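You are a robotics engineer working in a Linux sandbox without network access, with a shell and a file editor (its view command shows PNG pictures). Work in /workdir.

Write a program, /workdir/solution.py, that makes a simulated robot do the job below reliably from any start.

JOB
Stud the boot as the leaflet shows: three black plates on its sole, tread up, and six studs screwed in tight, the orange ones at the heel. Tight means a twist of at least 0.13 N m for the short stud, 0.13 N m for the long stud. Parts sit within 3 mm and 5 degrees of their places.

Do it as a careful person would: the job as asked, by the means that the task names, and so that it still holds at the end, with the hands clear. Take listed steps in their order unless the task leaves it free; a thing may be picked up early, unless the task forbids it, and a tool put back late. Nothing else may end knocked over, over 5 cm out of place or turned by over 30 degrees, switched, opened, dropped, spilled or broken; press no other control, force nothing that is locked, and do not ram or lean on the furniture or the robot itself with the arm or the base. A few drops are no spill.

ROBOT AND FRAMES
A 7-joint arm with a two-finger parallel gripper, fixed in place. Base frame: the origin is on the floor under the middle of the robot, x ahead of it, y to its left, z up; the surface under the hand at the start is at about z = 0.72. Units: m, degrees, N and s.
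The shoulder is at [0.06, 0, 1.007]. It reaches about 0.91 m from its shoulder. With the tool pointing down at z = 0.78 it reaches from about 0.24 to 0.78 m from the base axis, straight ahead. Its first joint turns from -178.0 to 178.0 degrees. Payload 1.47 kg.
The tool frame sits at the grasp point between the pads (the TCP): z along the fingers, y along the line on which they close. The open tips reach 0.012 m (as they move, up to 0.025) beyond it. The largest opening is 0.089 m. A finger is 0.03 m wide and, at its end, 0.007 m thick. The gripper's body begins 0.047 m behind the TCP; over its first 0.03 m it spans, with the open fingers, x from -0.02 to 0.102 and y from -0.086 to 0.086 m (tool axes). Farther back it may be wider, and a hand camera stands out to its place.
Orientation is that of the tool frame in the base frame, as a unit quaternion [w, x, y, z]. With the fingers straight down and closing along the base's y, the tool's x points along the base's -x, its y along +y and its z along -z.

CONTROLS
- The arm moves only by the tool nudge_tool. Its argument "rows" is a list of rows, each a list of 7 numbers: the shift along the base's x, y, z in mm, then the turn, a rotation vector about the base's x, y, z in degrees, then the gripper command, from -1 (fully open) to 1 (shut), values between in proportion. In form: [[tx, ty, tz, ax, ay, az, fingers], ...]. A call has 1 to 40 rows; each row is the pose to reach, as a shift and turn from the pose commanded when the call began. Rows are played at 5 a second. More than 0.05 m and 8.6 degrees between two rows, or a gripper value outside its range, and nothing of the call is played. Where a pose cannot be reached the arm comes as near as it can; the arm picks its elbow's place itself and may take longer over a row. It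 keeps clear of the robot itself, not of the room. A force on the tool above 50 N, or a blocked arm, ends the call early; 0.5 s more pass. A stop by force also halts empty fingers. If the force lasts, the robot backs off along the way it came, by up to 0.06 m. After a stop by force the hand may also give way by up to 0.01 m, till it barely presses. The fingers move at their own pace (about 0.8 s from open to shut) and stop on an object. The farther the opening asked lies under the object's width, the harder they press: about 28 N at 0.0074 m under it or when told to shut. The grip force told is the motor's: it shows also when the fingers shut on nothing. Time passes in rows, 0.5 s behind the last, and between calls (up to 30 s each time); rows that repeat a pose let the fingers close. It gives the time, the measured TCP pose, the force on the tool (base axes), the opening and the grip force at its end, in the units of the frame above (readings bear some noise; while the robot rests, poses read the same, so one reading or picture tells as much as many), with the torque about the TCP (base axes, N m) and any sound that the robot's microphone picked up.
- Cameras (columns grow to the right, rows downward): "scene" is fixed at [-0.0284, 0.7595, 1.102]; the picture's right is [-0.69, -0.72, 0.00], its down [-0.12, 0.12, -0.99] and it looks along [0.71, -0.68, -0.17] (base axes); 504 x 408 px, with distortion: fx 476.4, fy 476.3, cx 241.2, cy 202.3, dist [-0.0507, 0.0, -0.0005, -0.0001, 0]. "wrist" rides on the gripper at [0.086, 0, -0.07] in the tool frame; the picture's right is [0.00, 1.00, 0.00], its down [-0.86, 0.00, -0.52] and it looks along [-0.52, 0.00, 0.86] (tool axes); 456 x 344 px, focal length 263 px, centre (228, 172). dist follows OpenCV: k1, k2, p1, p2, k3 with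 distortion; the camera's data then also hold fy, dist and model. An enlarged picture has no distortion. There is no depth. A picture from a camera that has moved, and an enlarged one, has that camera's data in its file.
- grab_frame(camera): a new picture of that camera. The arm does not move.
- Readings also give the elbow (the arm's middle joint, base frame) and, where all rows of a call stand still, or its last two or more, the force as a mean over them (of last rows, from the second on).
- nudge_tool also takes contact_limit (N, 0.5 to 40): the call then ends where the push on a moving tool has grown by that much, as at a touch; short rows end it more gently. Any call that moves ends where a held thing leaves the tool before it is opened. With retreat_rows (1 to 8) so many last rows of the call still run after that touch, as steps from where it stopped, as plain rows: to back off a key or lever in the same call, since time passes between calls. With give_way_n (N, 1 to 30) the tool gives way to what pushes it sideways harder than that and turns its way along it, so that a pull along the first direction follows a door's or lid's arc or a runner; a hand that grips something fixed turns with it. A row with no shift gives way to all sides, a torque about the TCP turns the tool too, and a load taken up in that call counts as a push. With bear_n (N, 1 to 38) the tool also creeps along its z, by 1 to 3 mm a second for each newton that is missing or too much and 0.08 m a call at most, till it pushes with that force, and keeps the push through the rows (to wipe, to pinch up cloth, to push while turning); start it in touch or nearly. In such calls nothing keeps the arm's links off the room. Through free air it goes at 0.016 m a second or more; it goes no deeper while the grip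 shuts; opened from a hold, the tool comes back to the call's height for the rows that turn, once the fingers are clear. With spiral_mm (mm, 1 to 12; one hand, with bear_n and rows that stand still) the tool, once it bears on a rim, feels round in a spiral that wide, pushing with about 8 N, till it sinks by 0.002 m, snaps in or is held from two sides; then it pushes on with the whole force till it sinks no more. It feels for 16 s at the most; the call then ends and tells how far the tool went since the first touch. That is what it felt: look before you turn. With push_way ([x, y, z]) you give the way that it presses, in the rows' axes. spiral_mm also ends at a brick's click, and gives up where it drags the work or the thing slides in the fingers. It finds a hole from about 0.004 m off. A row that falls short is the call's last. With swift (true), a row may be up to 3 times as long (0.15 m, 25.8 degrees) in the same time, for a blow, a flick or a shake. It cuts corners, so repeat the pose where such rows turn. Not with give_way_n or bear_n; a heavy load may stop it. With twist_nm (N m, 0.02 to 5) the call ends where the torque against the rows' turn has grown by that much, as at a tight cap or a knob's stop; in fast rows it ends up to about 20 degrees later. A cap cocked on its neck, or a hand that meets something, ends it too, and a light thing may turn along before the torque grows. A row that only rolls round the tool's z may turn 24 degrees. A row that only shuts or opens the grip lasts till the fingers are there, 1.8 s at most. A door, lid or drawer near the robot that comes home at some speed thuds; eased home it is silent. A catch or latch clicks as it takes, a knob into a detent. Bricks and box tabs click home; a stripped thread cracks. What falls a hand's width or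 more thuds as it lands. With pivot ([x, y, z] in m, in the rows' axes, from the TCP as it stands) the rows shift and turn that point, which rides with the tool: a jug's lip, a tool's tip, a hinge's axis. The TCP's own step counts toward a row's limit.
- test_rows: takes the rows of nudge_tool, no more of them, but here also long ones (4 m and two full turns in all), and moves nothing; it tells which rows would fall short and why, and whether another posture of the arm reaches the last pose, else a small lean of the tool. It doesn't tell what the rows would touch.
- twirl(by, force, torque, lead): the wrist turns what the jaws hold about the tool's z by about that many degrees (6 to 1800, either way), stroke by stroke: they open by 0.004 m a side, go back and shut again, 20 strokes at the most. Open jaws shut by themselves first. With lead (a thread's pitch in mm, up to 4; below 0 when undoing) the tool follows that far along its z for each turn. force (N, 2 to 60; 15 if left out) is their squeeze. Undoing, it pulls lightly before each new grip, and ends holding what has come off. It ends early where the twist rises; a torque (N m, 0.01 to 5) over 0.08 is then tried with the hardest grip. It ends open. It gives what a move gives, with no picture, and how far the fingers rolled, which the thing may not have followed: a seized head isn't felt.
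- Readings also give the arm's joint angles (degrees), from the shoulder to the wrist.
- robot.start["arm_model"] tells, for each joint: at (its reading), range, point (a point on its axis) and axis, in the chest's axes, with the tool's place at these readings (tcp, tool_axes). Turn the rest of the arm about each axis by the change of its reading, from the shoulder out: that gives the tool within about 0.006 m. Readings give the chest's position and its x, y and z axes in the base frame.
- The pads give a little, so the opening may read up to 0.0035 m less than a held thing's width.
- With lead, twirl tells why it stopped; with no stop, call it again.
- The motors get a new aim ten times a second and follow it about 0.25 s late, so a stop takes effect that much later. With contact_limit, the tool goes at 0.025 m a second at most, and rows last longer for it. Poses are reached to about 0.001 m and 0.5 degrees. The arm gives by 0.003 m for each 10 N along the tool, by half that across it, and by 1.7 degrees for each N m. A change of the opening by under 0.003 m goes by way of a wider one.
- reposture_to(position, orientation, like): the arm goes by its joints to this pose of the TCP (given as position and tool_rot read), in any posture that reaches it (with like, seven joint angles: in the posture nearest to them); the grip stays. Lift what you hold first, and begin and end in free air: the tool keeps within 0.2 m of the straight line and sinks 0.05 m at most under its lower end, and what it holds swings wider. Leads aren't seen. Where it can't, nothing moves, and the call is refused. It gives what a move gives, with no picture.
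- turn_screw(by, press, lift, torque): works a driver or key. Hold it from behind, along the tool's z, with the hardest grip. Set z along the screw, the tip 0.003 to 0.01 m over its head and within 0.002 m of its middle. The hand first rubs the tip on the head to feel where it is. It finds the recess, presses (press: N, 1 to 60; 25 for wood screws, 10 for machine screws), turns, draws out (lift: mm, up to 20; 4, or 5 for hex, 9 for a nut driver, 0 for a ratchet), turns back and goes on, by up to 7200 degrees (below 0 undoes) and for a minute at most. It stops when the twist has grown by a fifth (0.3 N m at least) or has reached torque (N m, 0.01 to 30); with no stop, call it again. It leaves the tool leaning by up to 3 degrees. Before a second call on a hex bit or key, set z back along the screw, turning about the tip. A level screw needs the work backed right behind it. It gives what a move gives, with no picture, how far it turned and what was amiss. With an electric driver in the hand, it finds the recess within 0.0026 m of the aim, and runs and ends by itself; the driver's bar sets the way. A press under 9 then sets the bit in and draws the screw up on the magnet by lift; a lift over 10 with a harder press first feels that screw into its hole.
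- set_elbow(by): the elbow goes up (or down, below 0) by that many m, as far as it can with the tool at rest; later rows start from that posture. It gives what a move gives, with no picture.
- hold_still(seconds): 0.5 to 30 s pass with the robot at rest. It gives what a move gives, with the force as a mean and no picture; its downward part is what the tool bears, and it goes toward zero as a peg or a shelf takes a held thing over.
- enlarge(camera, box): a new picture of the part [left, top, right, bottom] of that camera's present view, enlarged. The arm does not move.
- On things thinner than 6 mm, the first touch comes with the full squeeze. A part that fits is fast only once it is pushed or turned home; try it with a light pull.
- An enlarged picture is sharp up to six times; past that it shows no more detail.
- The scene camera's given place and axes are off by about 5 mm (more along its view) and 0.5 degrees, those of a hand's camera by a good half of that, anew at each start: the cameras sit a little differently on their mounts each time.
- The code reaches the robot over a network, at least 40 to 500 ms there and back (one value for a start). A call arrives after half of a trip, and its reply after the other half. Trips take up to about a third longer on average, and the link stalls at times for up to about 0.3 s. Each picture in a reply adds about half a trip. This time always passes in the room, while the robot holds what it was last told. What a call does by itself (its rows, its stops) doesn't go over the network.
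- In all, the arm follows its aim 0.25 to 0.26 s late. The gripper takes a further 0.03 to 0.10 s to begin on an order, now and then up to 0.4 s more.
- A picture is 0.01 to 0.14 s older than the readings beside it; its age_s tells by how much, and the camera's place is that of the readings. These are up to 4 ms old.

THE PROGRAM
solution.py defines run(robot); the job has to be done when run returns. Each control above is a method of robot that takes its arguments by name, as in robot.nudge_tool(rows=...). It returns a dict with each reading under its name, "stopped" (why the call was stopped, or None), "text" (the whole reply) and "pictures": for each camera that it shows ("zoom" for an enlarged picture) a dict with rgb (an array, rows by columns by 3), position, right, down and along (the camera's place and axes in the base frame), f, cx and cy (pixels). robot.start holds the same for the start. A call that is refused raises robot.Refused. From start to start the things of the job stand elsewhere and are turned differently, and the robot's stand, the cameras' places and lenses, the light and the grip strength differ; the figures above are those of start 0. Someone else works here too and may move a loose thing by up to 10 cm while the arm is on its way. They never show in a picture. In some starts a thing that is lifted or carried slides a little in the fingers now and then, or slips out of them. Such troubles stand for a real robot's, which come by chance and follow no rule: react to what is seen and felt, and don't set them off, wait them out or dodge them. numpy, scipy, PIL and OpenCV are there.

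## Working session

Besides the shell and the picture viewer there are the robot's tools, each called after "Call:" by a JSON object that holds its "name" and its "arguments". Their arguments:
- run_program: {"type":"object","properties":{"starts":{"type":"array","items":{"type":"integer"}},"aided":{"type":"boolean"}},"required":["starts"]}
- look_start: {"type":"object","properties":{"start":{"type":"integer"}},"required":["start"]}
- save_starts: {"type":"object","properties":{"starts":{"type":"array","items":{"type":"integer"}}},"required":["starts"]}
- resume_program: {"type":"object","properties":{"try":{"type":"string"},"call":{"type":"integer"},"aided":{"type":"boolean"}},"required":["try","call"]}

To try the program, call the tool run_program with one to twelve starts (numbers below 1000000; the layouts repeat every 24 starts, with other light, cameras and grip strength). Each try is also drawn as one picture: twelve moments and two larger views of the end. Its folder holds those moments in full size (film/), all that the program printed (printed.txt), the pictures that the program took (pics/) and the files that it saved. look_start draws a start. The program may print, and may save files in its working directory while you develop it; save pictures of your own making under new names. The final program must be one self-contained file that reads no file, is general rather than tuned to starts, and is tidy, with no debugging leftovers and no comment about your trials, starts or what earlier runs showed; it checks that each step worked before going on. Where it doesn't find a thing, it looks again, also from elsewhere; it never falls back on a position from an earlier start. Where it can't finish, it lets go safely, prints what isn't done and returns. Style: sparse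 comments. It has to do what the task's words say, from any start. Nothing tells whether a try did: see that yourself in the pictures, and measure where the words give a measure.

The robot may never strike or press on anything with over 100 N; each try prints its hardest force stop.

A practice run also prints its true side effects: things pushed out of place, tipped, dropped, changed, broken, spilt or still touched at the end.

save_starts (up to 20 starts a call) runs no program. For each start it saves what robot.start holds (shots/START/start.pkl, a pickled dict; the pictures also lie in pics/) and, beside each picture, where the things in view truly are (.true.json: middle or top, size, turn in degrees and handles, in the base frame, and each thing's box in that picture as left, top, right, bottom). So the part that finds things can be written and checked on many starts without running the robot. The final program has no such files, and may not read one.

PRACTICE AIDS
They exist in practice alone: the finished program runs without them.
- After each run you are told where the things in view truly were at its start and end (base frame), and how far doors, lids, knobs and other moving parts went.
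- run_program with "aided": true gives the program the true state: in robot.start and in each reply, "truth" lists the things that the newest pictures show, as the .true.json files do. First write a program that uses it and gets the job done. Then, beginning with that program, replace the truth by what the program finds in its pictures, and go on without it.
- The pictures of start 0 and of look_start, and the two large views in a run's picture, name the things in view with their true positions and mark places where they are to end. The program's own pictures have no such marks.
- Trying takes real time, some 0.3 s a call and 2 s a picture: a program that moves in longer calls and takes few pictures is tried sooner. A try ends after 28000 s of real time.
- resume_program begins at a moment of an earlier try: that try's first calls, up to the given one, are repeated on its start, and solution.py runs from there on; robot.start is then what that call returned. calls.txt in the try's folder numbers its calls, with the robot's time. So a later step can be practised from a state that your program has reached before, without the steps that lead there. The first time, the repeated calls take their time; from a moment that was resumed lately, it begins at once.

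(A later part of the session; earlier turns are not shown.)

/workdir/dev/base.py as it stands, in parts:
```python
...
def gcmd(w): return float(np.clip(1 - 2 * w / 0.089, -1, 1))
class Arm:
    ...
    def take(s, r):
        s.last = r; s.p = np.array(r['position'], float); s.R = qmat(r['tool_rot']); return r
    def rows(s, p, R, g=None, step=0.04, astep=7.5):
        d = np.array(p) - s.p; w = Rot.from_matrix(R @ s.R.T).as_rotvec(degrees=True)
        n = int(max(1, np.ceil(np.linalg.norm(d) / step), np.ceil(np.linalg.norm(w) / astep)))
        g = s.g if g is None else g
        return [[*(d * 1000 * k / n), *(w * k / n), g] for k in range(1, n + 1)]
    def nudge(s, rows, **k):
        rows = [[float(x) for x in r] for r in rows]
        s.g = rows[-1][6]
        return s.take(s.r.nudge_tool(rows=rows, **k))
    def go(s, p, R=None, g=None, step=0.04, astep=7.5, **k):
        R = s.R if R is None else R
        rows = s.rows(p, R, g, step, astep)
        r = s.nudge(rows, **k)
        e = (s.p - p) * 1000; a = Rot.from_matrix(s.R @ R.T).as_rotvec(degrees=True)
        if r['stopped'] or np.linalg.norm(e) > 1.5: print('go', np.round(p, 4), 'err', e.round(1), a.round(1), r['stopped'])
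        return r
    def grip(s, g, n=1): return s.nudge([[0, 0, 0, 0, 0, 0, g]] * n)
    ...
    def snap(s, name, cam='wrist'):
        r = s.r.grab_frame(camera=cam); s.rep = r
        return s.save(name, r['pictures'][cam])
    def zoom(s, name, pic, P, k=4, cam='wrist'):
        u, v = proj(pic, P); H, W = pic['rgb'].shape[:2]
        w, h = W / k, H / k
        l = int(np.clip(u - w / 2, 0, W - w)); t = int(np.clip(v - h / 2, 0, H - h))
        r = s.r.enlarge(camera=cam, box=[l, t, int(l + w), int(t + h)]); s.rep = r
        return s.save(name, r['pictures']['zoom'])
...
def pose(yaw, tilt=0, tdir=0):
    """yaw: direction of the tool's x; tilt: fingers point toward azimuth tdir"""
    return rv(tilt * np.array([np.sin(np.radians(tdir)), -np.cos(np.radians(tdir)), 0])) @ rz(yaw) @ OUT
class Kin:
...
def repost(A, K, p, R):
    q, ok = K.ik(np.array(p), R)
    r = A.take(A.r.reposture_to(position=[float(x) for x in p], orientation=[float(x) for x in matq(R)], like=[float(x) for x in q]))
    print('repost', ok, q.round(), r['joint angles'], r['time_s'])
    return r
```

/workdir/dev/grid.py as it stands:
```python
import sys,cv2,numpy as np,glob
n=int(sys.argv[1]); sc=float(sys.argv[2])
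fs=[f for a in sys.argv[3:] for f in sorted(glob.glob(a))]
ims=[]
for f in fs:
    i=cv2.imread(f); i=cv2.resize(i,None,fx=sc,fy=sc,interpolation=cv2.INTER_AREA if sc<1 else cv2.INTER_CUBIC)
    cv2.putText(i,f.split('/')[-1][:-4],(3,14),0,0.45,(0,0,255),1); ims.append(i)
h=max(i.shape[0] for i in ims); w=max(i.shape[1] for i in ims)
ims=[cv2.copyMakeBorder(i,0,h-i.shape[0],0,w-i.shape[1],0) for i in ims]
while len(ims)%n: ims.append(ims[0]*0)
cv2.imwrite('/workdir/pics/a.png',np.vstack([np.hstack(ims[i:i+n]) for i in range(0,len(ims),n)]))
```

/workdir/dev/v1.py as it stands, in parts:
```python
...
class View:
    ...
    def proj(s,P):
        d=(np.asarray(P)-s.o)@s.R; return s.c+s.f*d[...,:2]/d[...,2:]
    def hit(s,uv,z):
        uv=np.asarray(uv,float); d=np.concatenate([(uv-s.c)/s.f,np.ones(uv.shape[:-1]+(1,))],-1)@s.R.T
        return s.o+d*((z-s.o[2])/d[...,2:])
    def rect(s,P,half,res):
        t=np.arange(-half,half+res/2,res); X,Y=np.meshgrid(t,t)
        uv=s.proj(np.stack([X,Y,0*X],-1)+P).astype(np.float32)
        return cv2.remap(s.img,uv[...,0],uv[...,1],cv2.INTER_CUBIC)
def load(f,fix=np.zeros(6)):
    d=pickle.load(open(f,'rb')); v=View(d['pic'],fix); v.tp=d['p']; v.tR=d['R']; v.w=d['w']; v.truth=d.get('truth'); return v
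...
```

```bash
cd /workdir; cat > /tmp/t.py <<'EOF'
import sys; sys.path.insert(0,'/workdir/dev')
from v1 import *
fix=np.load('/workdir/dev/fix0.npy')
out=[]
for j,(P,yaw) in enumerate([([0.58,0.21,0.749],-2),([0.66,0.216,0.749],3),([0.74,0.208,0.749],0)]):
    v=load(f'/workdir/runs/005_start0/pz{j}.pkl',fix)
    res=0.0001
    a=v.rect(np.array(P),0.05,res)
    M=cv2.getRotationMatrix2D((500,500),yaw,1); a=cv2.warpAffine(a,M,(1001,1001))
    g=cv2.GaussianBlur(a[...,2]-a[...,0],(0,0),2)
    m=(g<6).astype(np.uint8)
    n,l,st,c=cv2.connectedComponentsWithStats(m); k=l[500,500]
    print(j,(st[k,:4]-[500,500,0,0])/10)
    b=np.clip(a*2.2,0,255).astype(np.uint8)[:,200:800].copy()
    for t in range(0,1001,50):
        cv2.line(b,(0,t),(8,t),(255,0,0),1); cv2.line(b,(t,0),(t,8),(255,0,0),1)
        for u in range(0,601,50): cv2.circle(b,(u,t),1,(255,255,0),-1)
    out.append(b)
cv2.imwrite('/workdir/pics/a.png',np.hstack(out)[...,::-1])
v=load('/workdir/runs/005_start0/kz0.pkl',fix)
for uv in [(168,52),(286,52),(286,170),(168,288),(285,288),(131,15),(323,15),(131,324),(323,324)]: print((v.hit(uv,0.743)*1000-[655,-30,0]).round(1))
v=load('/workdir/runs/005_start0/k0.pkl',fix)
for uv,z in [((107,123),0.745),((106,247),0.745),((323,42),0.731),((323,328),0.731)]: print((v.hit(uv,z)*1000-[655,-30,0]).round(1))
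EOF
python3 /tmp/t.py
```

```text
0 [-19.8 -47.   39.7  93.9]
1 [-23.8 -35.1  48.1  68.9]
2 [-19.8 -42.   41.2  83.7]
[  74.7 -209.4  743. ]
[  75.  -272.5  743. ]
[  11.9 -272.8  743. ]
[ -51.5 -210.   743. ]
[ -51.3 -272.6  743. ]
[  94.3 -189.5  743. ]
[  95.  -292.2  743. ]
[ -70.9 -190.3  743. ]
[ -70.5 -293.   743. ]
[  58.1 -126.8  745. ]
[ -60.2 -126.3  745. ]
[ 143.7 -337.9  731. ]
[-145.4 -339.4  731. ]
```

View /workdir/pics/a.png

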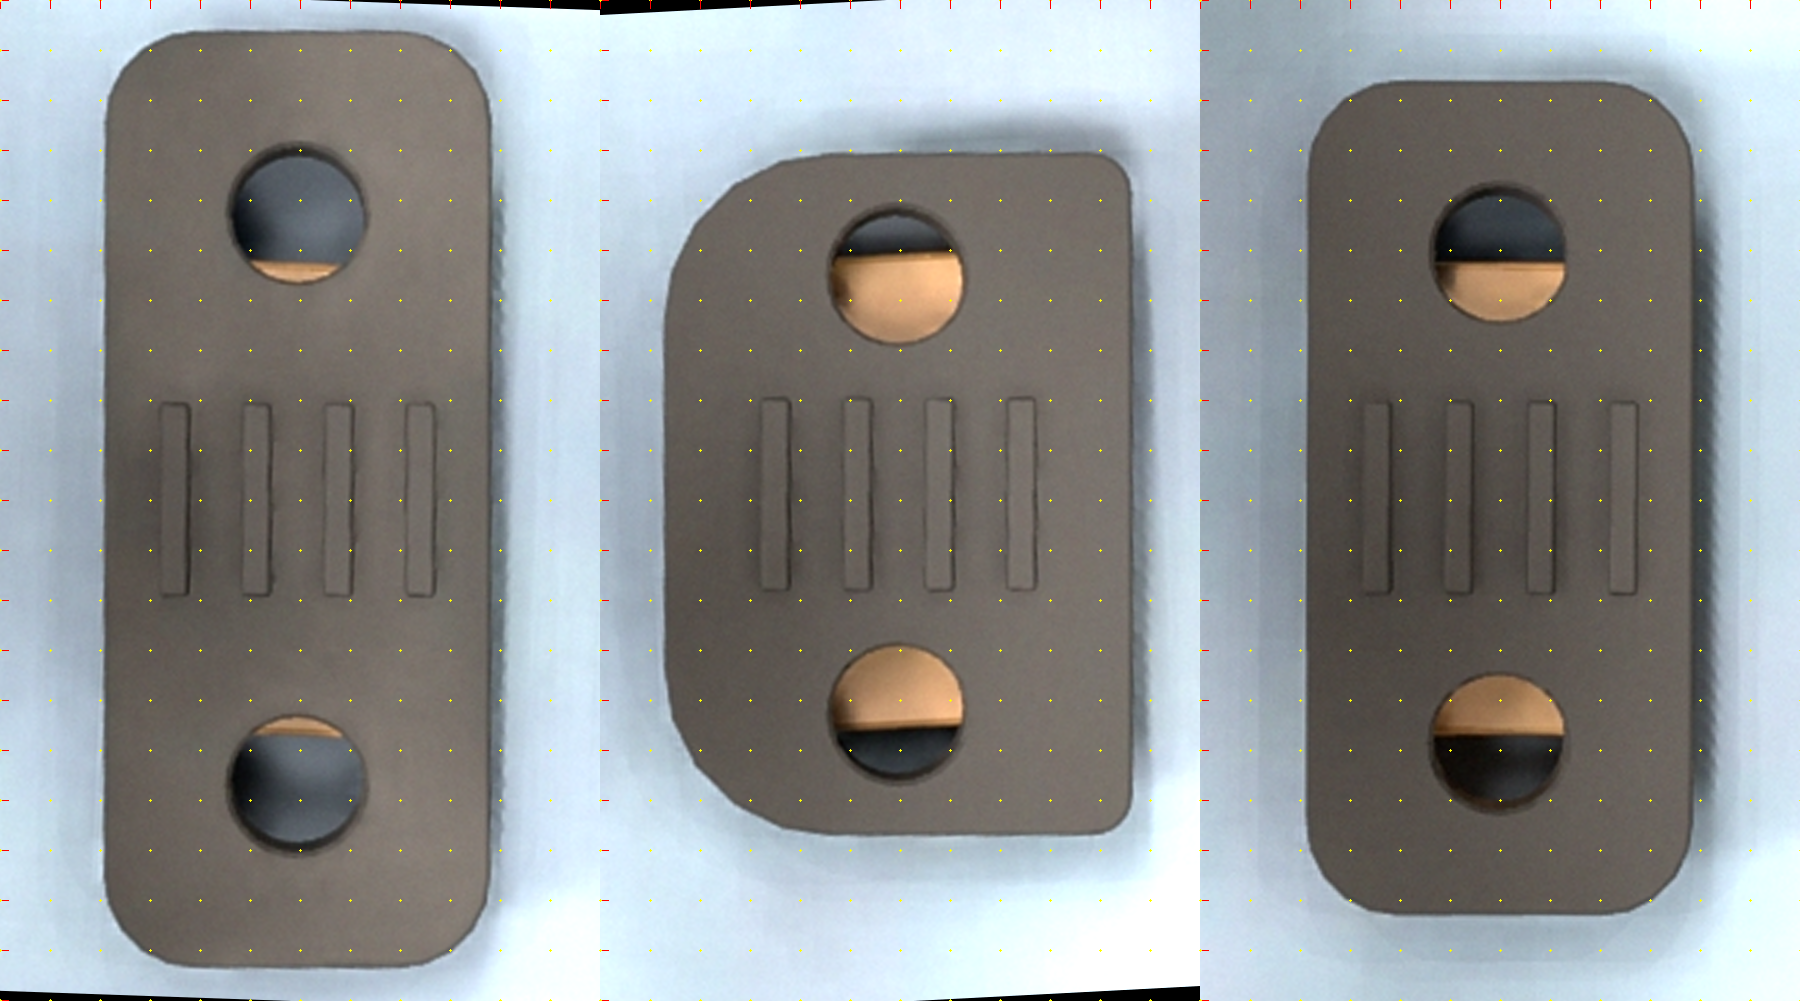

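```bash
cd /workdir
cat >> dev/base.py <<'EOF'
def tip(w): return np.sqrt(.055**2-(.035465-(.089-w)/2)**2)-.042039+.012
def fine(A,p,R,n=3,g=None,tol=0.0003):
    p=np.array(p,float)
    A.nudge(A.rows(p,R,g))
    for k in range(n):
        e=p-A.p; a=Rot.from_matrix(R@A.R.T).as_rotvec(degrees=True)
        print('  fine',k,(e*1000).round(2),a.round(2))
        if np.linalg.norm(e)<tol and np.linalg.norm(a)<0.25: break
        A.nudge(A.rows(p,R))
def st(A,tag):
    r=A.last; print(tag,'t',r['time_s'],'p',r['position'],'F',r['ft_force'],'M',r['moment'],'w',r['gripper_width'],'gf',r['grip_force'],'stop',r['stopped'],{k:v for k,v in r.items() if k not in ('stopped','text','time_s','position','tool_rot','ft_force','moment','gripper_width','grip_force','joint angles','elbow',"joints allow a turn about the tool's z of",'chest position','chest axes','truth','pictures')})
def scene(A,name,P,k=6):
    pic=A.r.start['pictures']['scene'] if not hasattr(A,'sc') else A.sc
    A.zoom(name,pic,P,k,'scene')
def tr(A,names):
    for t in A.rep.get('truth',[]):
        if any(n in t['name'] for n in names): print('    T',t['name'],t['centre'],t['yaw'],t['tilt'],t['foot_top_z'])
EOF
cat > dev/e3.py <<'EOF'
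def run(robot):
    A = Arm(robot); K=Kin(robot.start)
    repost(A,K,[0.5,0.1,1.05],pose(0))
    for g in (-0.5,0,0.3,0.5,0.6,0.7,1,gcmd(0.062)):
        A.grip(g,2); print(g,A.last['gripper_width'],A.last['grip_force'],A.last['time_s'])
    A.go([0.66,0.216,0.98],pose(60))
    R=pose(93); z=0.742+tip(0.046)
    fine(A,[0.66,0.216,z+0.02],R)
    fine(A,[0.66,0.216,z],R); st(A,'down')
    A.grip(1,2); st(A,'grip'); scene(A,'a0',[0.66,0.216,0.75])
    A.go([0.66,0.216,0.80],R); st(A,'lift'); pic=A.snap('a1')
    A.go([0.66,0.216,0.96],R)
    R=pose(0); S=np.array([0.655,0.0722,0.905])
    A.go(S+[0,0,0.06],R); fine(A,S+[0,0,0.005+tip(0.046)],R); st(A,'above'); scene(A,'a2',S); pic=A.snap('a3')
    A.nudge([[0,0,-2*k,0,0,0,1] for k in range(1,9)],contact_limit=5); st(A,'touch'); scene(A,'a4',S); tr(A,['heel'])
    A.grip(gcmd(0.054),2); st(A,'open')
    A.go(A.p+[0,0,0.08],R,g=gcmd(0.054)); A.grip(gcmd(0.034)); scene(A,'a5',S); tr(A,['heel'])
    A.go([0.522,-0.342,1.0],R); R=pose(-147+120)
    z=0.731+0.0065+0.0025+0.025
    fine(A,[0.522,-0.342,z+0.04],R); fine(A,[0.522,-0.342,z],R)
    A.grip(gcmd(0.022));A.grip(1,2); st(A,'grip')
    A.go(A.p+[0,0,0.05],R); pic=A.snap('a6'); A.zoom('a7',pic,A.p+[0,0,-0.02],3); tr(A,['long'])
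    A.go([0.522,-0.342,1.0],R); R=pose(0); S=np.array([0.6333,0.0722,0.905])
    A.go(S+[0,0,0.08],R); fine(A,S+[0,0,0.004+0.034],R); st(A,'above'); scene(A,'a8',S); A.zoom('a9',A.snap('a9w'),S+[0,0,0.01],4)
    A.nudge([[0,0,-1*k,0,0,0,1] for k in range(1,14)],contact_limit=4); st(A,'touch'); scene(A,'b0',S); tr(A,['long'])
    for k in range(3):
        A.take(robot.twirl(by=1080,lead=1.0,torque=0.2)); A.g=gcmd(A.last['gripper_width']); st(A,'twirl'); print(A.last['text']); scene(A,f'b{k+1}',S); tr(A,['long'])
EOF
cat dev/base.py dev/e3.py > solution.py
```

```text
(no output)
```

Call:
{"name": "run_program", "arguments": {"starts": [0], "aided": true}}

```text
start 0: the program ran to its end; ended at 220 s after 67 calls; force stops 0; side effects: none; picture: runs/006_start0/film.png
truly, at the start (base frame, m): toe plate middle [0.58, 0.21, 0.746], turned -2.0 degrees; heel plate middle [0.66, 0.216, 0.746], turned 3.0 degrees; ball plate middle [0.74, 0.208, 0.746], turned 0.0 degrees; short stud middle [0.512, -0.214, 0.742], turned 7.0 degrees; short stud middle [0.667, -0.24, 0.748], turned -73.0 degrees; short stud middle [0.672, -0.339, 0.739], turned 170.0 degrees; short stud middle [0.718, -0.338, 0.739], turned 10.0 degrees; long stud middle [0.522, -0.342, 0.745], turned -147.0 degrees; long stud middle [0.717, -0.195, 0.74], turned 178.0 degrees; boot on its last middle [0.655, -0.03, 0.818], turned -90.0 degrees
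truly, at the end (base frame, m): toe plate middle [0.58, 0.21, 0.746], turned -2.0 degrees; heel plate middle [0.654, 0.072, 0.902], turned -90.0 degrees; ball plate middle [0.74, 0.208, 0.746], turned 0.0 degrees; short stud middle [0.512, -0.214, 0.742], turned 7.0 degrees; short stud middle [0.667, -0.24, 0.748], turned -73.0 degrees; short stud middle [0.672, -0.339, 0.739], turned 170.0 degrees; short stud middle [0.718, -0.338, 0.739], turned 10.0 degrees; long stud middle [0.633, 0.072, 0.913], turned 146.0 degrees; boot on its last middle [0.655, -0.03, 0.818], turned -90.0 degrees; boot stud work board middle [0.655, -0.03, 0.731], turned -90.0 degrees; leaflet middle [0.918, 0.285, 0.853], turned -89.0 degrees
ne, as far along as the tool got {'stopped in row 5': "the force on the tool changed by as much as was asked; the commanded pose now lies on the row's line, as far along as the tool got"}
    T long stud [0.634, 0.072, 0.92] -89.0 0 [0.906, 0.934]
twirl t 143.3 p [0.6335, 0.0726, 0.9363] F [0.2, -0.5, 0.3] M [-0.01, 0.0, -0.02] w 0.026 gf 0.0 stop None {'mean force': [-0.02, -0.04, -0.12], 'fingers rolled': 1060.0, 'strokes': 7}
time_s: 143.3
position: [0.6335, 0.0726, 0.9363]
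tool_rot: [0.008, -0.169, 0.986, 0.0]
ft_force: [0.2, -0.5, 0.3]
mean force: [-0.02, -0.04, -0.12]
moment: [-0.01, 0.0, -0.02]
gripper_width: 0.026
grip_force: 0.0
joint angles: [24.6, 22.6, -20.8, 94.3, 8.8, 63.8, 162.1]
elbow: [0.2091, 0.0473, 1.2584]
chest position: [-0.0, -0.0, 1.007]
chest axes: [[1.0, 0.0, 0.0], [0.0, 1.0, 0.0], [0.0, 0.0, 1.0]]
fingers rolled: 1060.0
strokes: 7
    T long stud [0.633, 0.072, 0.915] -70.0 0 [0.902, 0.929]
twirl t 208.0 p [0.633, 0.0719, 0.934] F [-0.3, -0.9, 0.1] M [0.05, -0.05, -0.03] w 0.026 gf 0.1 stop the twist at the wrist rose to the torque asked for {'mean force': [-0.09, 0.16, -0.02], 'fingers rolled': 845.0, 'strokes': 7}
time_s: 208.0
position: [0.633, 0.0719, 0.934]
tool_rot: [-0.004, 0.869, -0.495, 0.006]
ft_force: [-0.3, -0.9, 0.1]
mean force: [-0.09, 0.16, -0.02]
moment: [0.05, -0.05, -0.03]
gripper_width: 0.026
grip_force: 0.1
joint angles: [16.4, 21.8, -10.9, 94.5, 4.4, 63.2, 63.8]
elbow: [0.2137, 0.0349, 1.2592]
chest position: [-0.0, -0.0, 1.007]
chest axes: [[1.0, 0.0, 0.0], [0.0, 1.0, 0.0], [0.0, 0.0, 1.0]]
fingers rolled: 845.0
strokes: 7
stopped: the twist at the wrist rose to the torque asked for
    T long stud [0.633, 0.072, 0.913] 150.0 0 [0.899, 0.927]
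twirl t 219.6 p [0.633, 0.0721, 0.9339] F [-0.5, 0.2, 0.4] M [-0.01, 0.0, -0.01] w 0.026 gf 0.1 stop the twist at the wrist rose to the torque asked for {'mean force': [0.1, -0.15, -0.13], 'fingers rolled': 2.0, 'strokes': 2}
time_s: 219.6
position: [0.633, 0.0721, 0.9339]
tool_rot: [-0.003, 0.85, -0.527, 0.006]
ft_force: [-0.5, 0.2, 0.4]
mean force: [0.1, -0.15, -0.13]
moment: [-0.01, 0.0, -0.01]
gripper_width: 0.026
grip_force: 0.1
joint angles: [16.8, 22.0, -11.3, 94.3, 4.5, 63.4, 67.9]
elbow: [0.2146, 0.0373, 1.2596]
chest position: [-0.0, -0.0, 1.007]
chest axes: [[1.0, 0.0, 0.0], [0.0, 1.0, 0.0], [0.0, 0.0, 1.0]]
fingers rolled: 2.0
strokes: 2
stopped: the twist at the wrist rose to the torque asked for
    T long stud [0.633, 0.072, 0.913] 146.0 0 [0.899, 0.927]
```

```bash
cd /workdir/runs/006_start0; cut -c1-250 printed.txt | head -56; python3 /workdir/dev/grid.py 4 0.9 'a?.png' 'b[0-3].png'
```

```text
repost True [ 13.  -5.   0. 109.  -0.  76.  13.] [9.9, -5.6, 2.8, 109.5, 0.2, 76.0, 12.4] 3.3
-0.5 0.0668 0.0 4.7
0 0.0443 0.1 6.3
0.3 0.0307 0.0 7.7
0.5 0.0222 0.1 9.1
0.6 0.018 0.1 10.5
0.7 0.0129 0.1 11.9
1 0.0003 22.4 13.3
-0.3932584269662922 0.0618 0.1 15.1
go [0.66  0.216 0.98 ] err [ 0.6 -1.   2.2] [-0.2  0.1  0. ] None
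  fine 0 [-1.6   0.6  -1.34] [-0.32 -0.01  0.25]
  fine 1 [ 1.2  -0.4   1.66] [ 0.32  0.01 -0.08]
  fine 2 [0.2  0.2  0.56] [ 0.32  0.01 -0.08]
  fine 0 [ 0.8  -0.3   0.86] [ 0.32  0.01 -0.08]
  fine 1 [-0.2  -0.1  -0.34] [-0.25  0.07  0.25]
  fine 2 [-0.6   0.5   0.86] [-0.17  0.16  0.08]
down t 28.3 p [0.6596, 0.2166, 0.7655] F [0.5, 0.0, -0.6] M [0.0, -0.05, -0.01] w 0.0618 gf 0.0 stop None {}
grip t 29.9 p [0.6597, 0.2167, 0.7656] F [-1.1, -0.1, 0.4] M [0.0, 0.02, 0.0] w 0.046 gf 28.0 stop None {'mean force': [-0.15, -0.13, 0.34]}
go [0.66  0.216 0.8  ] err [-1.4  1.2 -1.1] [0.2 0.  0.2] None
lift t 32.1 p [0.6586, 0.2172, 0.7989] F [-0.3, 0.0, 0.1] M [-0.02, -0.02, -0.01] w 0.046 gf 27.7 stop None {}
go [0.66  0.216 0.96 ] err [ 0.6 -1.4 -0.5] [-0.2 -0.   0.1] None
go [0.655  0.0722 0.965 ] err [-0.9  0.3  2.2] [ 0.  -0.1  0. ] None
  fine 0 [-1.5   0.   -2.54] [0.   0.   0.34]
  fine 1 [-0.4  -0.9   2.46] [ 0.   -0.23  0.  ]
  fine 2 [1.3  0.3  0.86] [ 0.   -0.34  0.  ]
above t 43.4 p [0.655, 0.0719, 0.9332] F [0.5, -0.1, -1.7] M [-0.03, 0.02, 0.0] w 0.046 gf 27.8 stop None {}
touch t 47.0 p [0.6558, 0.0725, 0.922] F [0.9, 0.7, 0.1] M [-0.03, 0.03, 0.01] w 0.046 gf 27.5 stop stopped in row 8: the force on the tool changed by as much as was asked; the commanded pose now lies on the row's line, as far along as the tool got {
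    T heel plate [0.655, 0.072, 0.903] -90.0 1 [0.897, 0.909]
open t 48.8 p [0.655, 0.0718, 0.9221] F [0.2, 0.0, 0.7] M [-0.02, 0.01, -0.01] w 0.054 gf 0.1 stop None {'mean force': [0.2, 0.06, 0.16]}
go [0.655  0.0718 1.0021] err [ 1.3  1.5 -0.6] [-0.1  0.   0.1] None
    T heel plate [0.655, 0.072, 0.902] -90.0 0 [0.897, 0.907]
go [ 0.522 -0.342  1.   ] err [-1.1 -1.9 -1. ] [0.1 0.  0.2] None
  fine 0 [ 2.  -1.5 -1.8] [0.   0.   0.29]
  fine 1 [-1.4  0.4  0.3] [0.   0.   0.29]
  fine 2 [ 0.9 -0.2  1. ] [ 0.    0.   -0.18]
  fine 0 [-1.4 -0.2  0.5] [-0.05 -0.22  0.29]
  fine 1 [ 0.3 -0.5  0.3] [ 0.16  0.2  -0.18]
  fine 2 [-0.1  0.6  0.1] [-0.05 -0.22 -0.18]
grip t 68.3 p [0.5221, -0.3424, 0.7649] F [-0.5, -0.5, 0.2] M [-0.01, 0.02, 0.01] w 0.0195 gf 27.5 stop None {'mean force': [0.17, 0.51, -0.17]}
    T long stud [0.522, -0.343, 0.795] -146.0 0 [0.781, 0.809]
go [ 0.522 -0.342  1.   ] err [0.9 1.5 1.6] [ 0.2  0.2 -0.2] None
go [0.6333 0.0722 0.985 ] err [ 1.  -3.5 -1.9] [ 0.  -0.1 -0.1] None
  fine 0 [ 0.2 -0.8 -1.9] [0.   0.11 0.  ]
  fine 1 [ 0.5 -0.7  0.8] [0.   0.   0.11]
  fine 2 [ 0.4 -0.8 -0.6] [ 0.    0.11 -0.46]
above t 79.6 p [0.6321, 0.0721, 0.9424] F [-0.1, 0.2, 0.9] M [-0.01, 0.0, 0.0] w 0.0182 gf 28.8 stop None {}
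touch t 82.9 p [0.6327, 0.0724, 0.9389] F [0.3, -0.4, -0.6] M [0.02, -0.05, 0.01] w 0.0172 gf 27.2 stop stopped in row 5: the force on the tool changed by as much as was asked; the commanded pose now lies on the row's line, as far along as the tool g
    T long stud [0.634, 0.072, 0.92] -89.0 0 [0.906, 0.934]
twirl t 143.3 p [0.6335, 0.0726, 0.9363] F [0.2, -0.5, 0.3] M [-0.01, 0.0, -0.02] w 0.026 gf 0.0 stop None {'mean force': [-0.02, -0.04, -0.12], 'fingers rolled': 1060.0, 'strokes': 7}
time_s: 143.3
position: [0.6335, 0.0726, 0.9363]
tool_rot: [0.008, -0.169, 0.986, 0.0]
ft_force: [0.2, -0.5, 0.3]
mean force: [-0.02, -0.04, -0.12]
moment: [-0.01, 0.0, -0.02]
gripper_width: 0.026
```

View /workdir/pics/a.png

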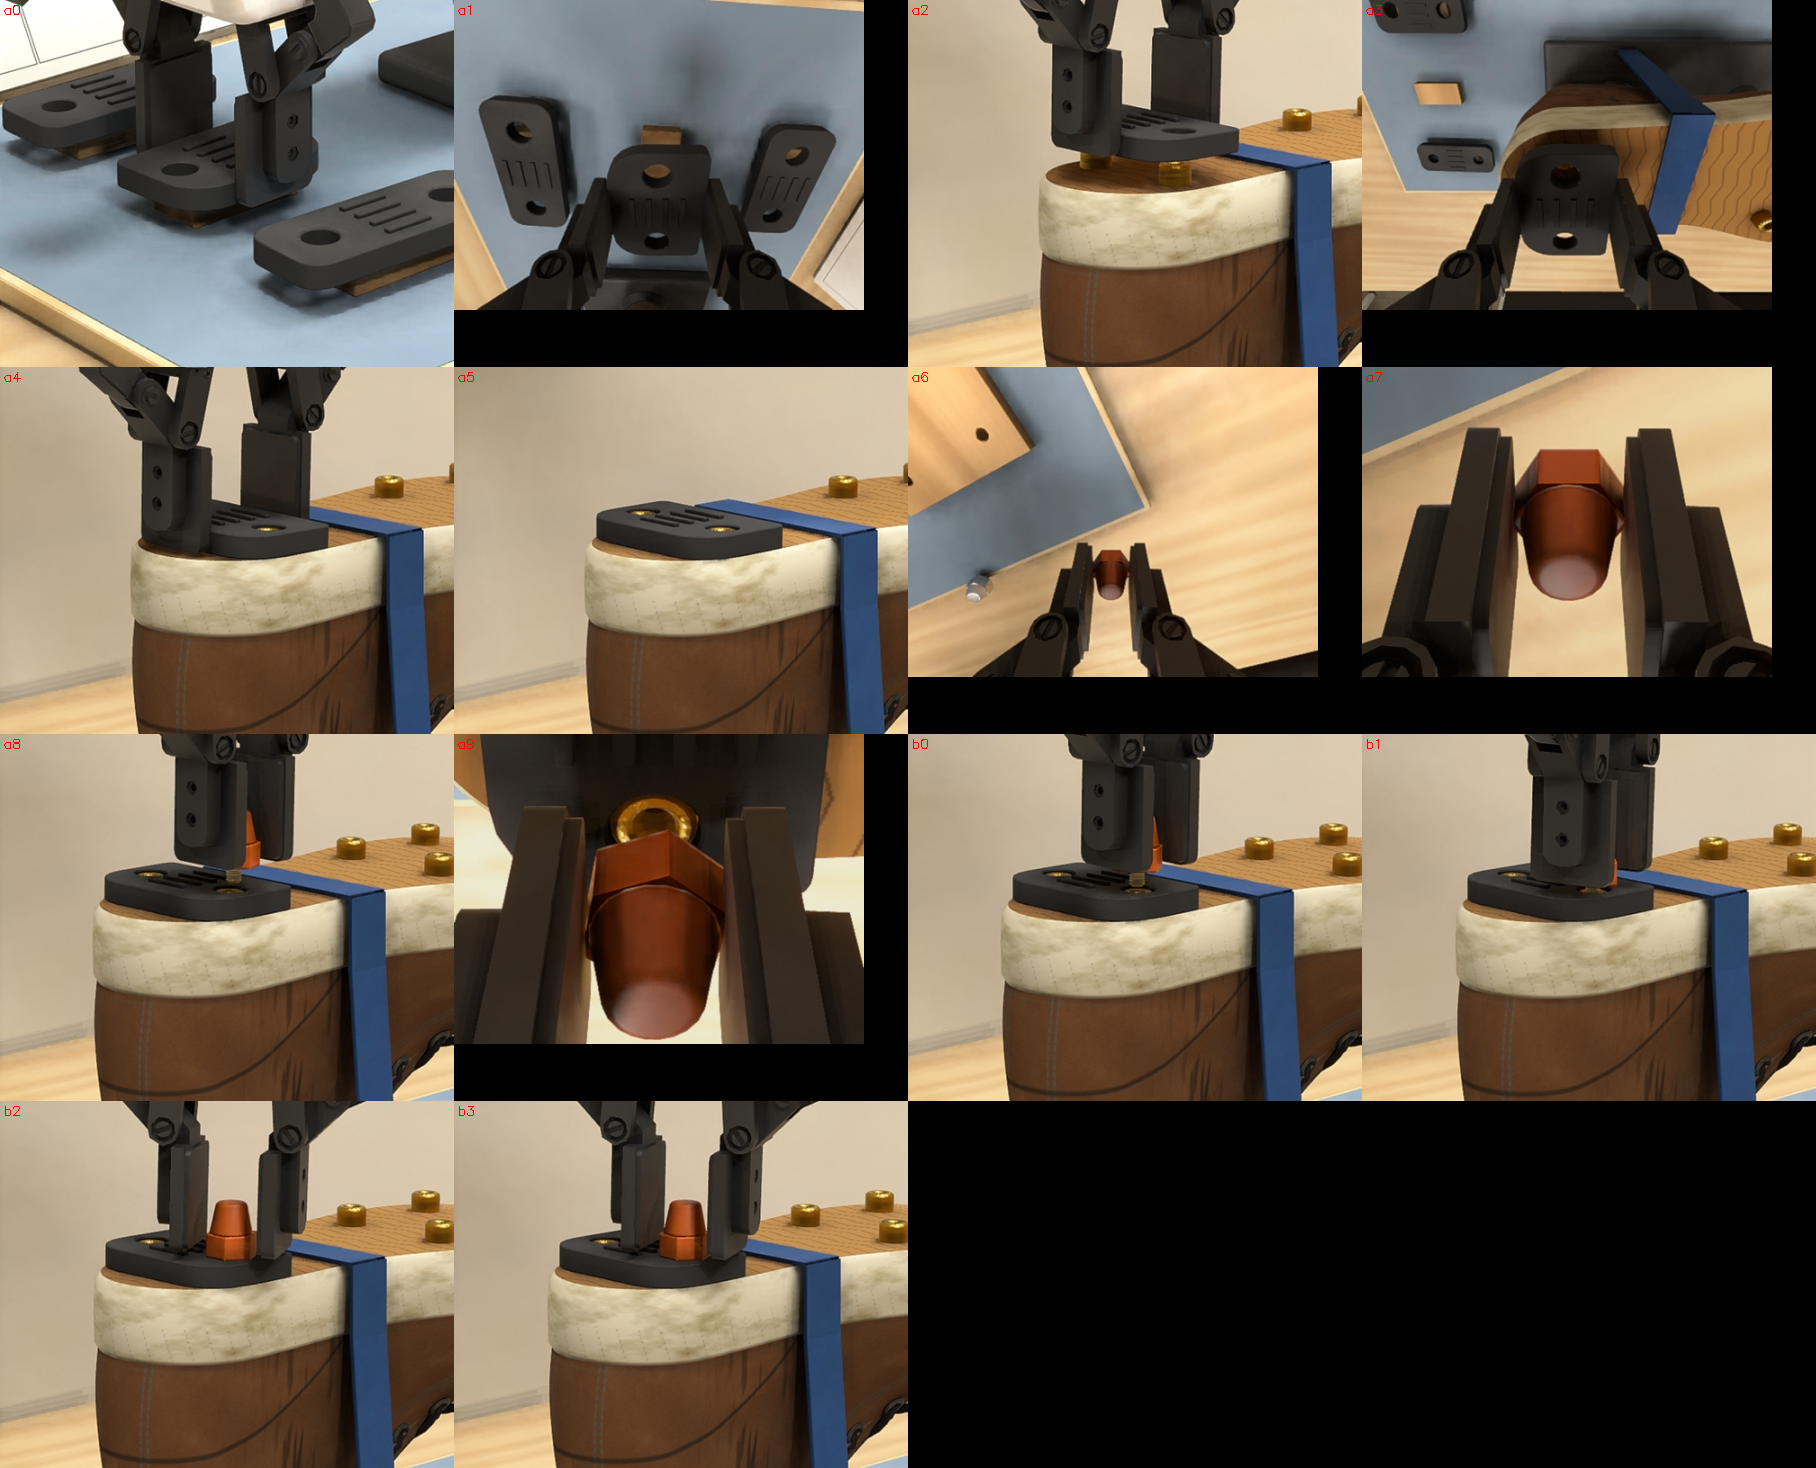

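```bash
cd /workdir
cat > dev/e4.py <<'EOF'
def run(robot):
    A = Arm(robot); K=Kin(robot.start)
    t0=time.time()
    repost(A,K,[0.5,0.1,1.05],pose(0))
    def sh(tag,tg): print(tag,A.last['time_s'],((A.p-tg)*1000).round(1),Rot.from_matrix(A.R@pose(0).T).as_rotvec(degrees=True).round(2))
    C=np.array([0.5,0.1,1.05]); sh('rep',C)
    def mv(d,n=1,rep=0,**k):
        nonlocal C
        d=np.array(d,float); C=C+d/1000
        A.nudge([[*(d*i/n),0,0,0,-1] for i in list(range(1,n+1))+[n]*rep],**k); sh(f'mv{d} n{n} r{rep} {k}',C)
    def hold(s): A.take(robot.hold_still(seconds=s)); sh('  hold',C)
    hold(0.5)
    mv([80,0,-40],3); hold(0.5); hold(0.5); hold(2); mv([0,0,0]); mv([0,0,0]); mv([0,0,0],1,3)
    mv([0,-80,0],2,3); hold(0.5); mv([0,0,0])
    for k in range(4): mv([0.5,0,0])
    for k in range(4): mv([-0.5,0,0])
    for k in range(3): mv([0,1,0],1,2)
    for k in range(3): mv([0,-1,0],1,2)
    for k in range(3): mv([0,0,-5],3,2)
    for k in range(3): mv([0,0,-5],3,0,contact_limit=5)
    print('real',time.time()-t0,A.last['time_s']); t0=time.time()
    A.take(robot.hold_still(seconds=20)); print('real hold20',time.time()-t0); t0=time.time()
    sc=robot.start['pictures']['scene']
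    P=np.array([0.40,0.25,1.02]); d=P-sc['position']; az=np.degrees(np.arctan2(d[1],d[0]))
    for j,yaw in enumerate((az+90,az)):
        for i,g in enumerate((-1,gcmd(0.025))):
            A.go(P,pose(yaw),g=g); A.grip(g); t0=time.time()
            A.zoom(f'g{j}{i}',sc,P+[0,0,0.07],2.6,'scene'); print('real pic',time.time()-t0)
        A.zoom(f'g{j}2',sc,P+[0,0,0.0],6,'scene')
EOF
cat dev/base.py dev/e4.py > solution.py
```

```text
(no output)
```

Call:
{"name": "run_program", "arguments": {"starts": [0], "aided": true}}

```text
start 0: the program ran to its end; ended at 82 s after 47 calls; force stops 0; side effects: none; picture: runs/007_start0/film.png
truly, at the start (base frame, m): toe plate middle [0.58, 0.21, 0.746], turned -2.0 degrees; heel plate middle [0.66, 0.216, 0.746], turned 3.0 degrees; ball plate middle [0.74, 0.208, 0.746], turned 0.0 degrees; short stud middle [0.512, -0.214, 0.742], turned 7.0 degrees; short stud middle [0.667, -0.24, 0.748], turned -73.0 degrees; short stud middle [0.672, -0.339, 0.739], turned 170.0 degrees; short stud middle [0.718, -0.338, 0.739], turned 10.0 degrees; long stud middle [0.522, -0.342, 0.745], turned -147.0 degrees; long stud middle [0.717, -0.195, 0.74], turned 178.0 degrees; boot on its last middle [0.655, -0.03, 0.818], turned -90.0 degrees
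truly, at the end (base frame, m): toe plate middle [0.58, 0.21, 0.746], turned -2.0 degrees; heel plate middle [0.66, 0.216, 0.746], turned 3.0 degrees; ball plate middle [0.74, 0.208, 0.746], turned 0.0 degrees; short stud middle [0.512, -0.214, 0.742], turned 7.0 degrees; short stud middle [0.667, -0.24, 0.748], turned -73.0 degrees; short stud middle [0.672, -0.339, 0.739], turned 170.0 degrees; short stud middle [0.718, -0.338, 0.739], turned 10.0 degrees; long stud middle [0.522, -0.342, 0.745], turned -147.0 degrees; boot on its last middle [0.655, -0.03, 0.818], turned -90.0 degrees
repost True [ 13.  -5.   0. 109.  -0.  76.  13.] [11.6, -5.6, 1.3, 109.4, 0.0, 76.0, 12.6] 3.3
rep 3.3 [0.1 0.6 0.5] [-0.11 -0.23  0.23]
  hold 4.6 [0.  0.2 0.6] [ 0.   -0.23  0.11]
mv[ 80.   0. -40.] n3 r0 {} 6.0 [ 0.2 -0.5  1.6] [ 0.   -0.11  0.  ]
  hold 7.3 [-0.8 -0.4  1.4] [ 0.   -0.23  0.11]
  hold 8.6 [-0.7 -0.4  1.4] [ 0.   -0.23  0.11]
  hold 11.4 [-0.7 -0.4  1.4] [ 0.   -0.23  0.11]
mv[0. 0. 0.] n1 r0 {} 12.4 [-0.7 -0.4  1.4] [ 0.   -0.23  0.11]
mv[0. 0. 0.] n1 r0 {} 13.3 [-0.7 -0.4  1.4] [ 0.   -0.23  0.11]
mv[0. 0. 0.] n1 r3 {} 15.0 [-0.7 -0.4  1.4] [ 0.   -0.23  0.11]
mv[  0. -80.   0.] n2 r3 {} 16.8 [ 0.3  1.2 -0.2] [ 0.   -0.23  0.  ]
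  hold 18.1 [ 0.2  1.3 -0.2] [ 0.   -0.23  0.  ]
mv[0. 0. 0.] n1 r0 {} 19.1 [ 0.2  1.3 -0.2] [ 0.   -0.23  0.  ]
mv[0.5 0.  0. ] n1 r0 {} 20.1 [-0.3  1.3 -0.2] [ 0.   -0.23  0.  ]
mv[0.5 0.  0. ] n1 r0 {} 21.1 [ 0.   0.6 -0.4] [ 0.   -0.23  0.  ]
mv[0.5 0.  0. ] n1 r0 {} 22.2 [-0.6  0.8 -0.4] [ 0.   -0.23  0.11]
mv[0.5 0.  0. ] n1 r0 {} 23.2 [-0.3 -0.2 -0.2] [ 0.   -0.23  0.  ]
mv[-0.5  0.   0. ] n1 r0 {} 24.2 [ 0.2 -0.  -0.2] [ 0.   -0.23  0.11]
mv[-0.5  0.   0. ] n1 r0 {} 25.2 [-0.7 -0.2 -0.1] [ 0.   -0.23  0.11]
mv[-0.5  0.   0. ] n1 r0 {} 26.2 [-0.1 -0.2 -0.2] [ 0.   -0.23  0.11]
mv[-0.5  0.   0. ] n1 r0 {} 27.2 [ 0.4 -0.2 -0.2] [ 0.   -0.23  0.11]
mv[0. 1. 0.] n1 r2 {} 28.6 [ 0.5  0.2 -0.2] [ 0.   -0.23  0.11]
mv[0. 1. 0.] n1 r2 {} 30.0 [ 1.  -0.  -0.6] [ 0.   -0.23  0.11]
mv[0. 1. 0.] n1 r2 {} 31.4 [ 0.5 -0.4 -0.2] [ 0.   -0.23  0.11]
mv[ 0. -1.  0.] n1 r2 {} 32.8 [ 0.5  0.6 -0.2] [ 0.   -0.23  0.11]
mv[ 0. -1.  0.] n1 r2 {} 34.2 [-0.5  0.9 -0.4] [ 0.   -0.23  0.11]
mv[ 0. -1.  0.] n1 r2 {} 35.6 [-0.3  0.5 -0.4] [ 0.   -0.23  0.11]
mv[ 0.  0. -5.] n3 r2 {} 37.4 [-1.  -0.3 -0. ] [ 0.   -0.23  0.11]
mv[ 0.  0. -5.] n3 r2 {} 39.2 [ 0.   0.3 -0. ] [ 0.   -0.23  0.11]
mv[ 0.  0. -5.] n3 r2 {} 41.0 [-0.1  0.1  0.2] [ 0.   -0.23  0.11]
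mv[ 0.  0. -5.] n3 r0 {'contact_limit': 5} 42.4 [ 0.1  0.1 -0.3] [ 0.   -0.23  0.11]
mv[ 0.  0. -5.] n3 r0 {'contact_limit': 5} 43.8 [ 0.2  0.2 -0.2] [ 0.   -0.23  0.11]
mv[ 0.  0. -5.] n3 r0 {'contact_limit': 5} 45.2 [ 0.   0.1 -0.3] [ 0.   -0.11  0.11]
real 38.735228061676025 45.2
real hold20 11.941014289855957
real pic 1.2392077445983887
real pic 1.0671851634979248
go [0.4  0.25 1.02] err [-0.8 -1.5 -0.3] [0.  0.1 0.1] None
real pic 1.4845077991485596
real pic 1.216398000717163
```

```bash
cd /workdir/runs/007_start0; cut -c1-250 printed.txt | head -56; cat > /tmp/t.py <<'EOF'
import sys; sys.path.insert(0,'/workdir/dev')
from v1 import *
out=[]
for f,ax in (('g00',0),('g10',1),('g11',1)):
    v=load(f+'.pkl')
    a=np.arange(-0.12,0.12,0.0004); z=np.arange(-0.21,0.04,0.0004); X,Z=np.meshgrid(a,z)
    P=v.tp+X[...,None]*v.tR[:,ax]+Z[...,None]*v.tR[:,2]
    uv=v.proj(P).astype(np.float32); b=np.clip(cv2.remap(v.img,uv[...,0],uv[...,1],cv2.INTER_CUBIC)*1.3,0,255).astype(np.uint8)
    for i in range(0,600,25):
        for j in range(0,625,25): cv2.circle(b,(i,j),2 if (i==300 or j==525) else 1,(255,0,0) if (i==300 or j==525) else (0,200,255),-1)
    out.append(b)
cv2.imwrite('/workdir/pics/a.png',np.hstack(out)[...,::-1])
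EOF
python3 /tmp/t.py
```

```text
repost True [ 13.  -5.   0. 109.  -0.  76.  13.] [11.6, -5.6, 1.3, 109.4, 0.0, 76.0, 12.6] 3.3
rep 3.3 [0.1 0.6 0.5] [-0.11 -0.23  0.23]
  hold 4.6 [0.  0.2 0.6] [ 0.   -0.23  0.11]
mv[ 80.   0. -40.] n3 r0 {} 6.0 [ 0.2 -0.5  1.6] [ 0.   -0.11  0.  ]
  hold 7.3 [-0.8 -0.4  1.4] [ 0.   -0.23  0.11]
  hold 8.6 [-0.7 -0.4  1.4] [ 0.   -0.23  0.11]
  hold 11.4 [-0.7 -0.4  1.4] [ 0.   -0.23  0.11]
mv[0. 0. 0.] n1 r0 {} 12.4 [-0.7 -0.4  1.4] [ 0.   -0.23  0.11]
mv[0. 0. 0.] n1 r0 {} 13.3 [-0.7 -0.4  1.4] [ 0.   -0.23  0.11]
mv[0. 0. 0.] n1 r3 {} 15.0 [-0.7 -0.4  1.4] [ 0.   -0.23  0.11]
mv[  0. -80.   0.] n2 r3 {} 16.8 [ 0.3  1.2 -0.2] [ 0.   -0.23  0.  ]
  hold 18.1 [ 0.2  1.3 -0.2] [ 0.   -0.23  0.  ]
mv[0. 0. 0.] n1 r0 {} 19.1 [ 0.2  1.3 -0.2] [ 0.   -0.23  0.  ]
mv[0.5 0.  0. ] n1 r0 {} 20.1 [-0.3  1.3 -0.2] [ 0.   -0.23  0.  ]
mv[0.5 0.  0. ] n1 r0 {} 21.1 [ 0.   0.6 -0.4] [ 0.   -0.23  0.  ]
mv[0.5 0.  0. ] n1 r0 {} 22.2 [-0.6  0.8 -0.4] [ 0.   -0.23  0.11]
mv[0.5 0.  0. ] n1 r0 {} 23.2 [-0.3 -0.2 -0.2] [ 0.   -0.23  0.  ]
mv[-0.5  0.   0. ] n1 r0 {} 24.2 [ 0.2 -0.  -0.2] [ 0.   -0.23  0.11]
mv[-0.5  0.   0. ] n1 r0 {} 25.2 [-0.7 -0.2 -0.1] [ 0.   -0.23  0.11]
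mv[-0.5  0.   0. ] n1 r0 {} 26.2 [-0.1 -0.2 -0.2] [ 0.   -0.23  0.11]
mv[-0.5  0.   0. ] n1 r0 {} 27.2 [ 0.4 -0.2 -0.2] [ 0.   -0.23  0.11]
mv[0. 1. 0.] n1 r2 {} 28.6 [ 0.5  0.2 -0.2] [ 0.   -0.23  0.11]
mv[0. 1. 0.] n1 r2 {} 30.0 [ 1.  -0.  -0.6] [ 0.   -0.23  0.11]
mv[0. 1. 0.] n1 r2 {} 31.4 [ 0.5 -0.4 -0.2] [ 0.   -0.23  0.11]
mv[ 0. -1.  0.] n1 r2 {} 32.8 [ 0.5  0.6 -0.2] [ 0.   -0.23  0.11]
mv[ 0. -1.  0.] n1 r2 {} 34.2 [-0.5  0.9 -0.4] [ 0.   -0.23  0.11]
mv[ 0. -1.  0.] n1 r2 {} 35.6 [-0.3  0.5 -0.4] [ 0.   -0.23  0.11]
mv[ 0.  0. -5.] n3 r2 {} 37.4 [-1.  -0.3 -0. ] [ 0.   -0.23  0.11]
mv[ 0.  0. -5.] n3 r2 {} 39.2 [ 0.   0.3 -0. ] [ 0.   -0.23  0.11]
mv[ 0.  0. -5.] n3 r2 {} 41.0 [-0.1  0.1  0.2] [ 0.   -0.23  0.11]
mv[ 0.  0. -5.] n3 r0 {'contact_limit': 5} 42.4 [ 0.1  0.1 -0.3] [ 0.   -0.23  0.11]
mv[ 0.  0. -5.] n3 r0 {'contact_limit': 5} 43.8 [ 0.2  0.2 -0.2] [ 0.   -0.23  0.11]
mv[ 0.  0. -5.] n3 r0 {'contact_limit': 5} 45.2 [ 0.   0.1 -0.3] [ 0.   -0.11  0.11]
real 38.735228061676025 45.2
real hold20 11.941014289855957
real pic 1.2392077445983887
real pic 1.0671851634979248
go [0.4  0.25 1.02] err [-0.8 -1.5 -0.3] [0.  0.1 0.1] None
real pic 1.4845077991485596
real pic 1.216398000717163
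```

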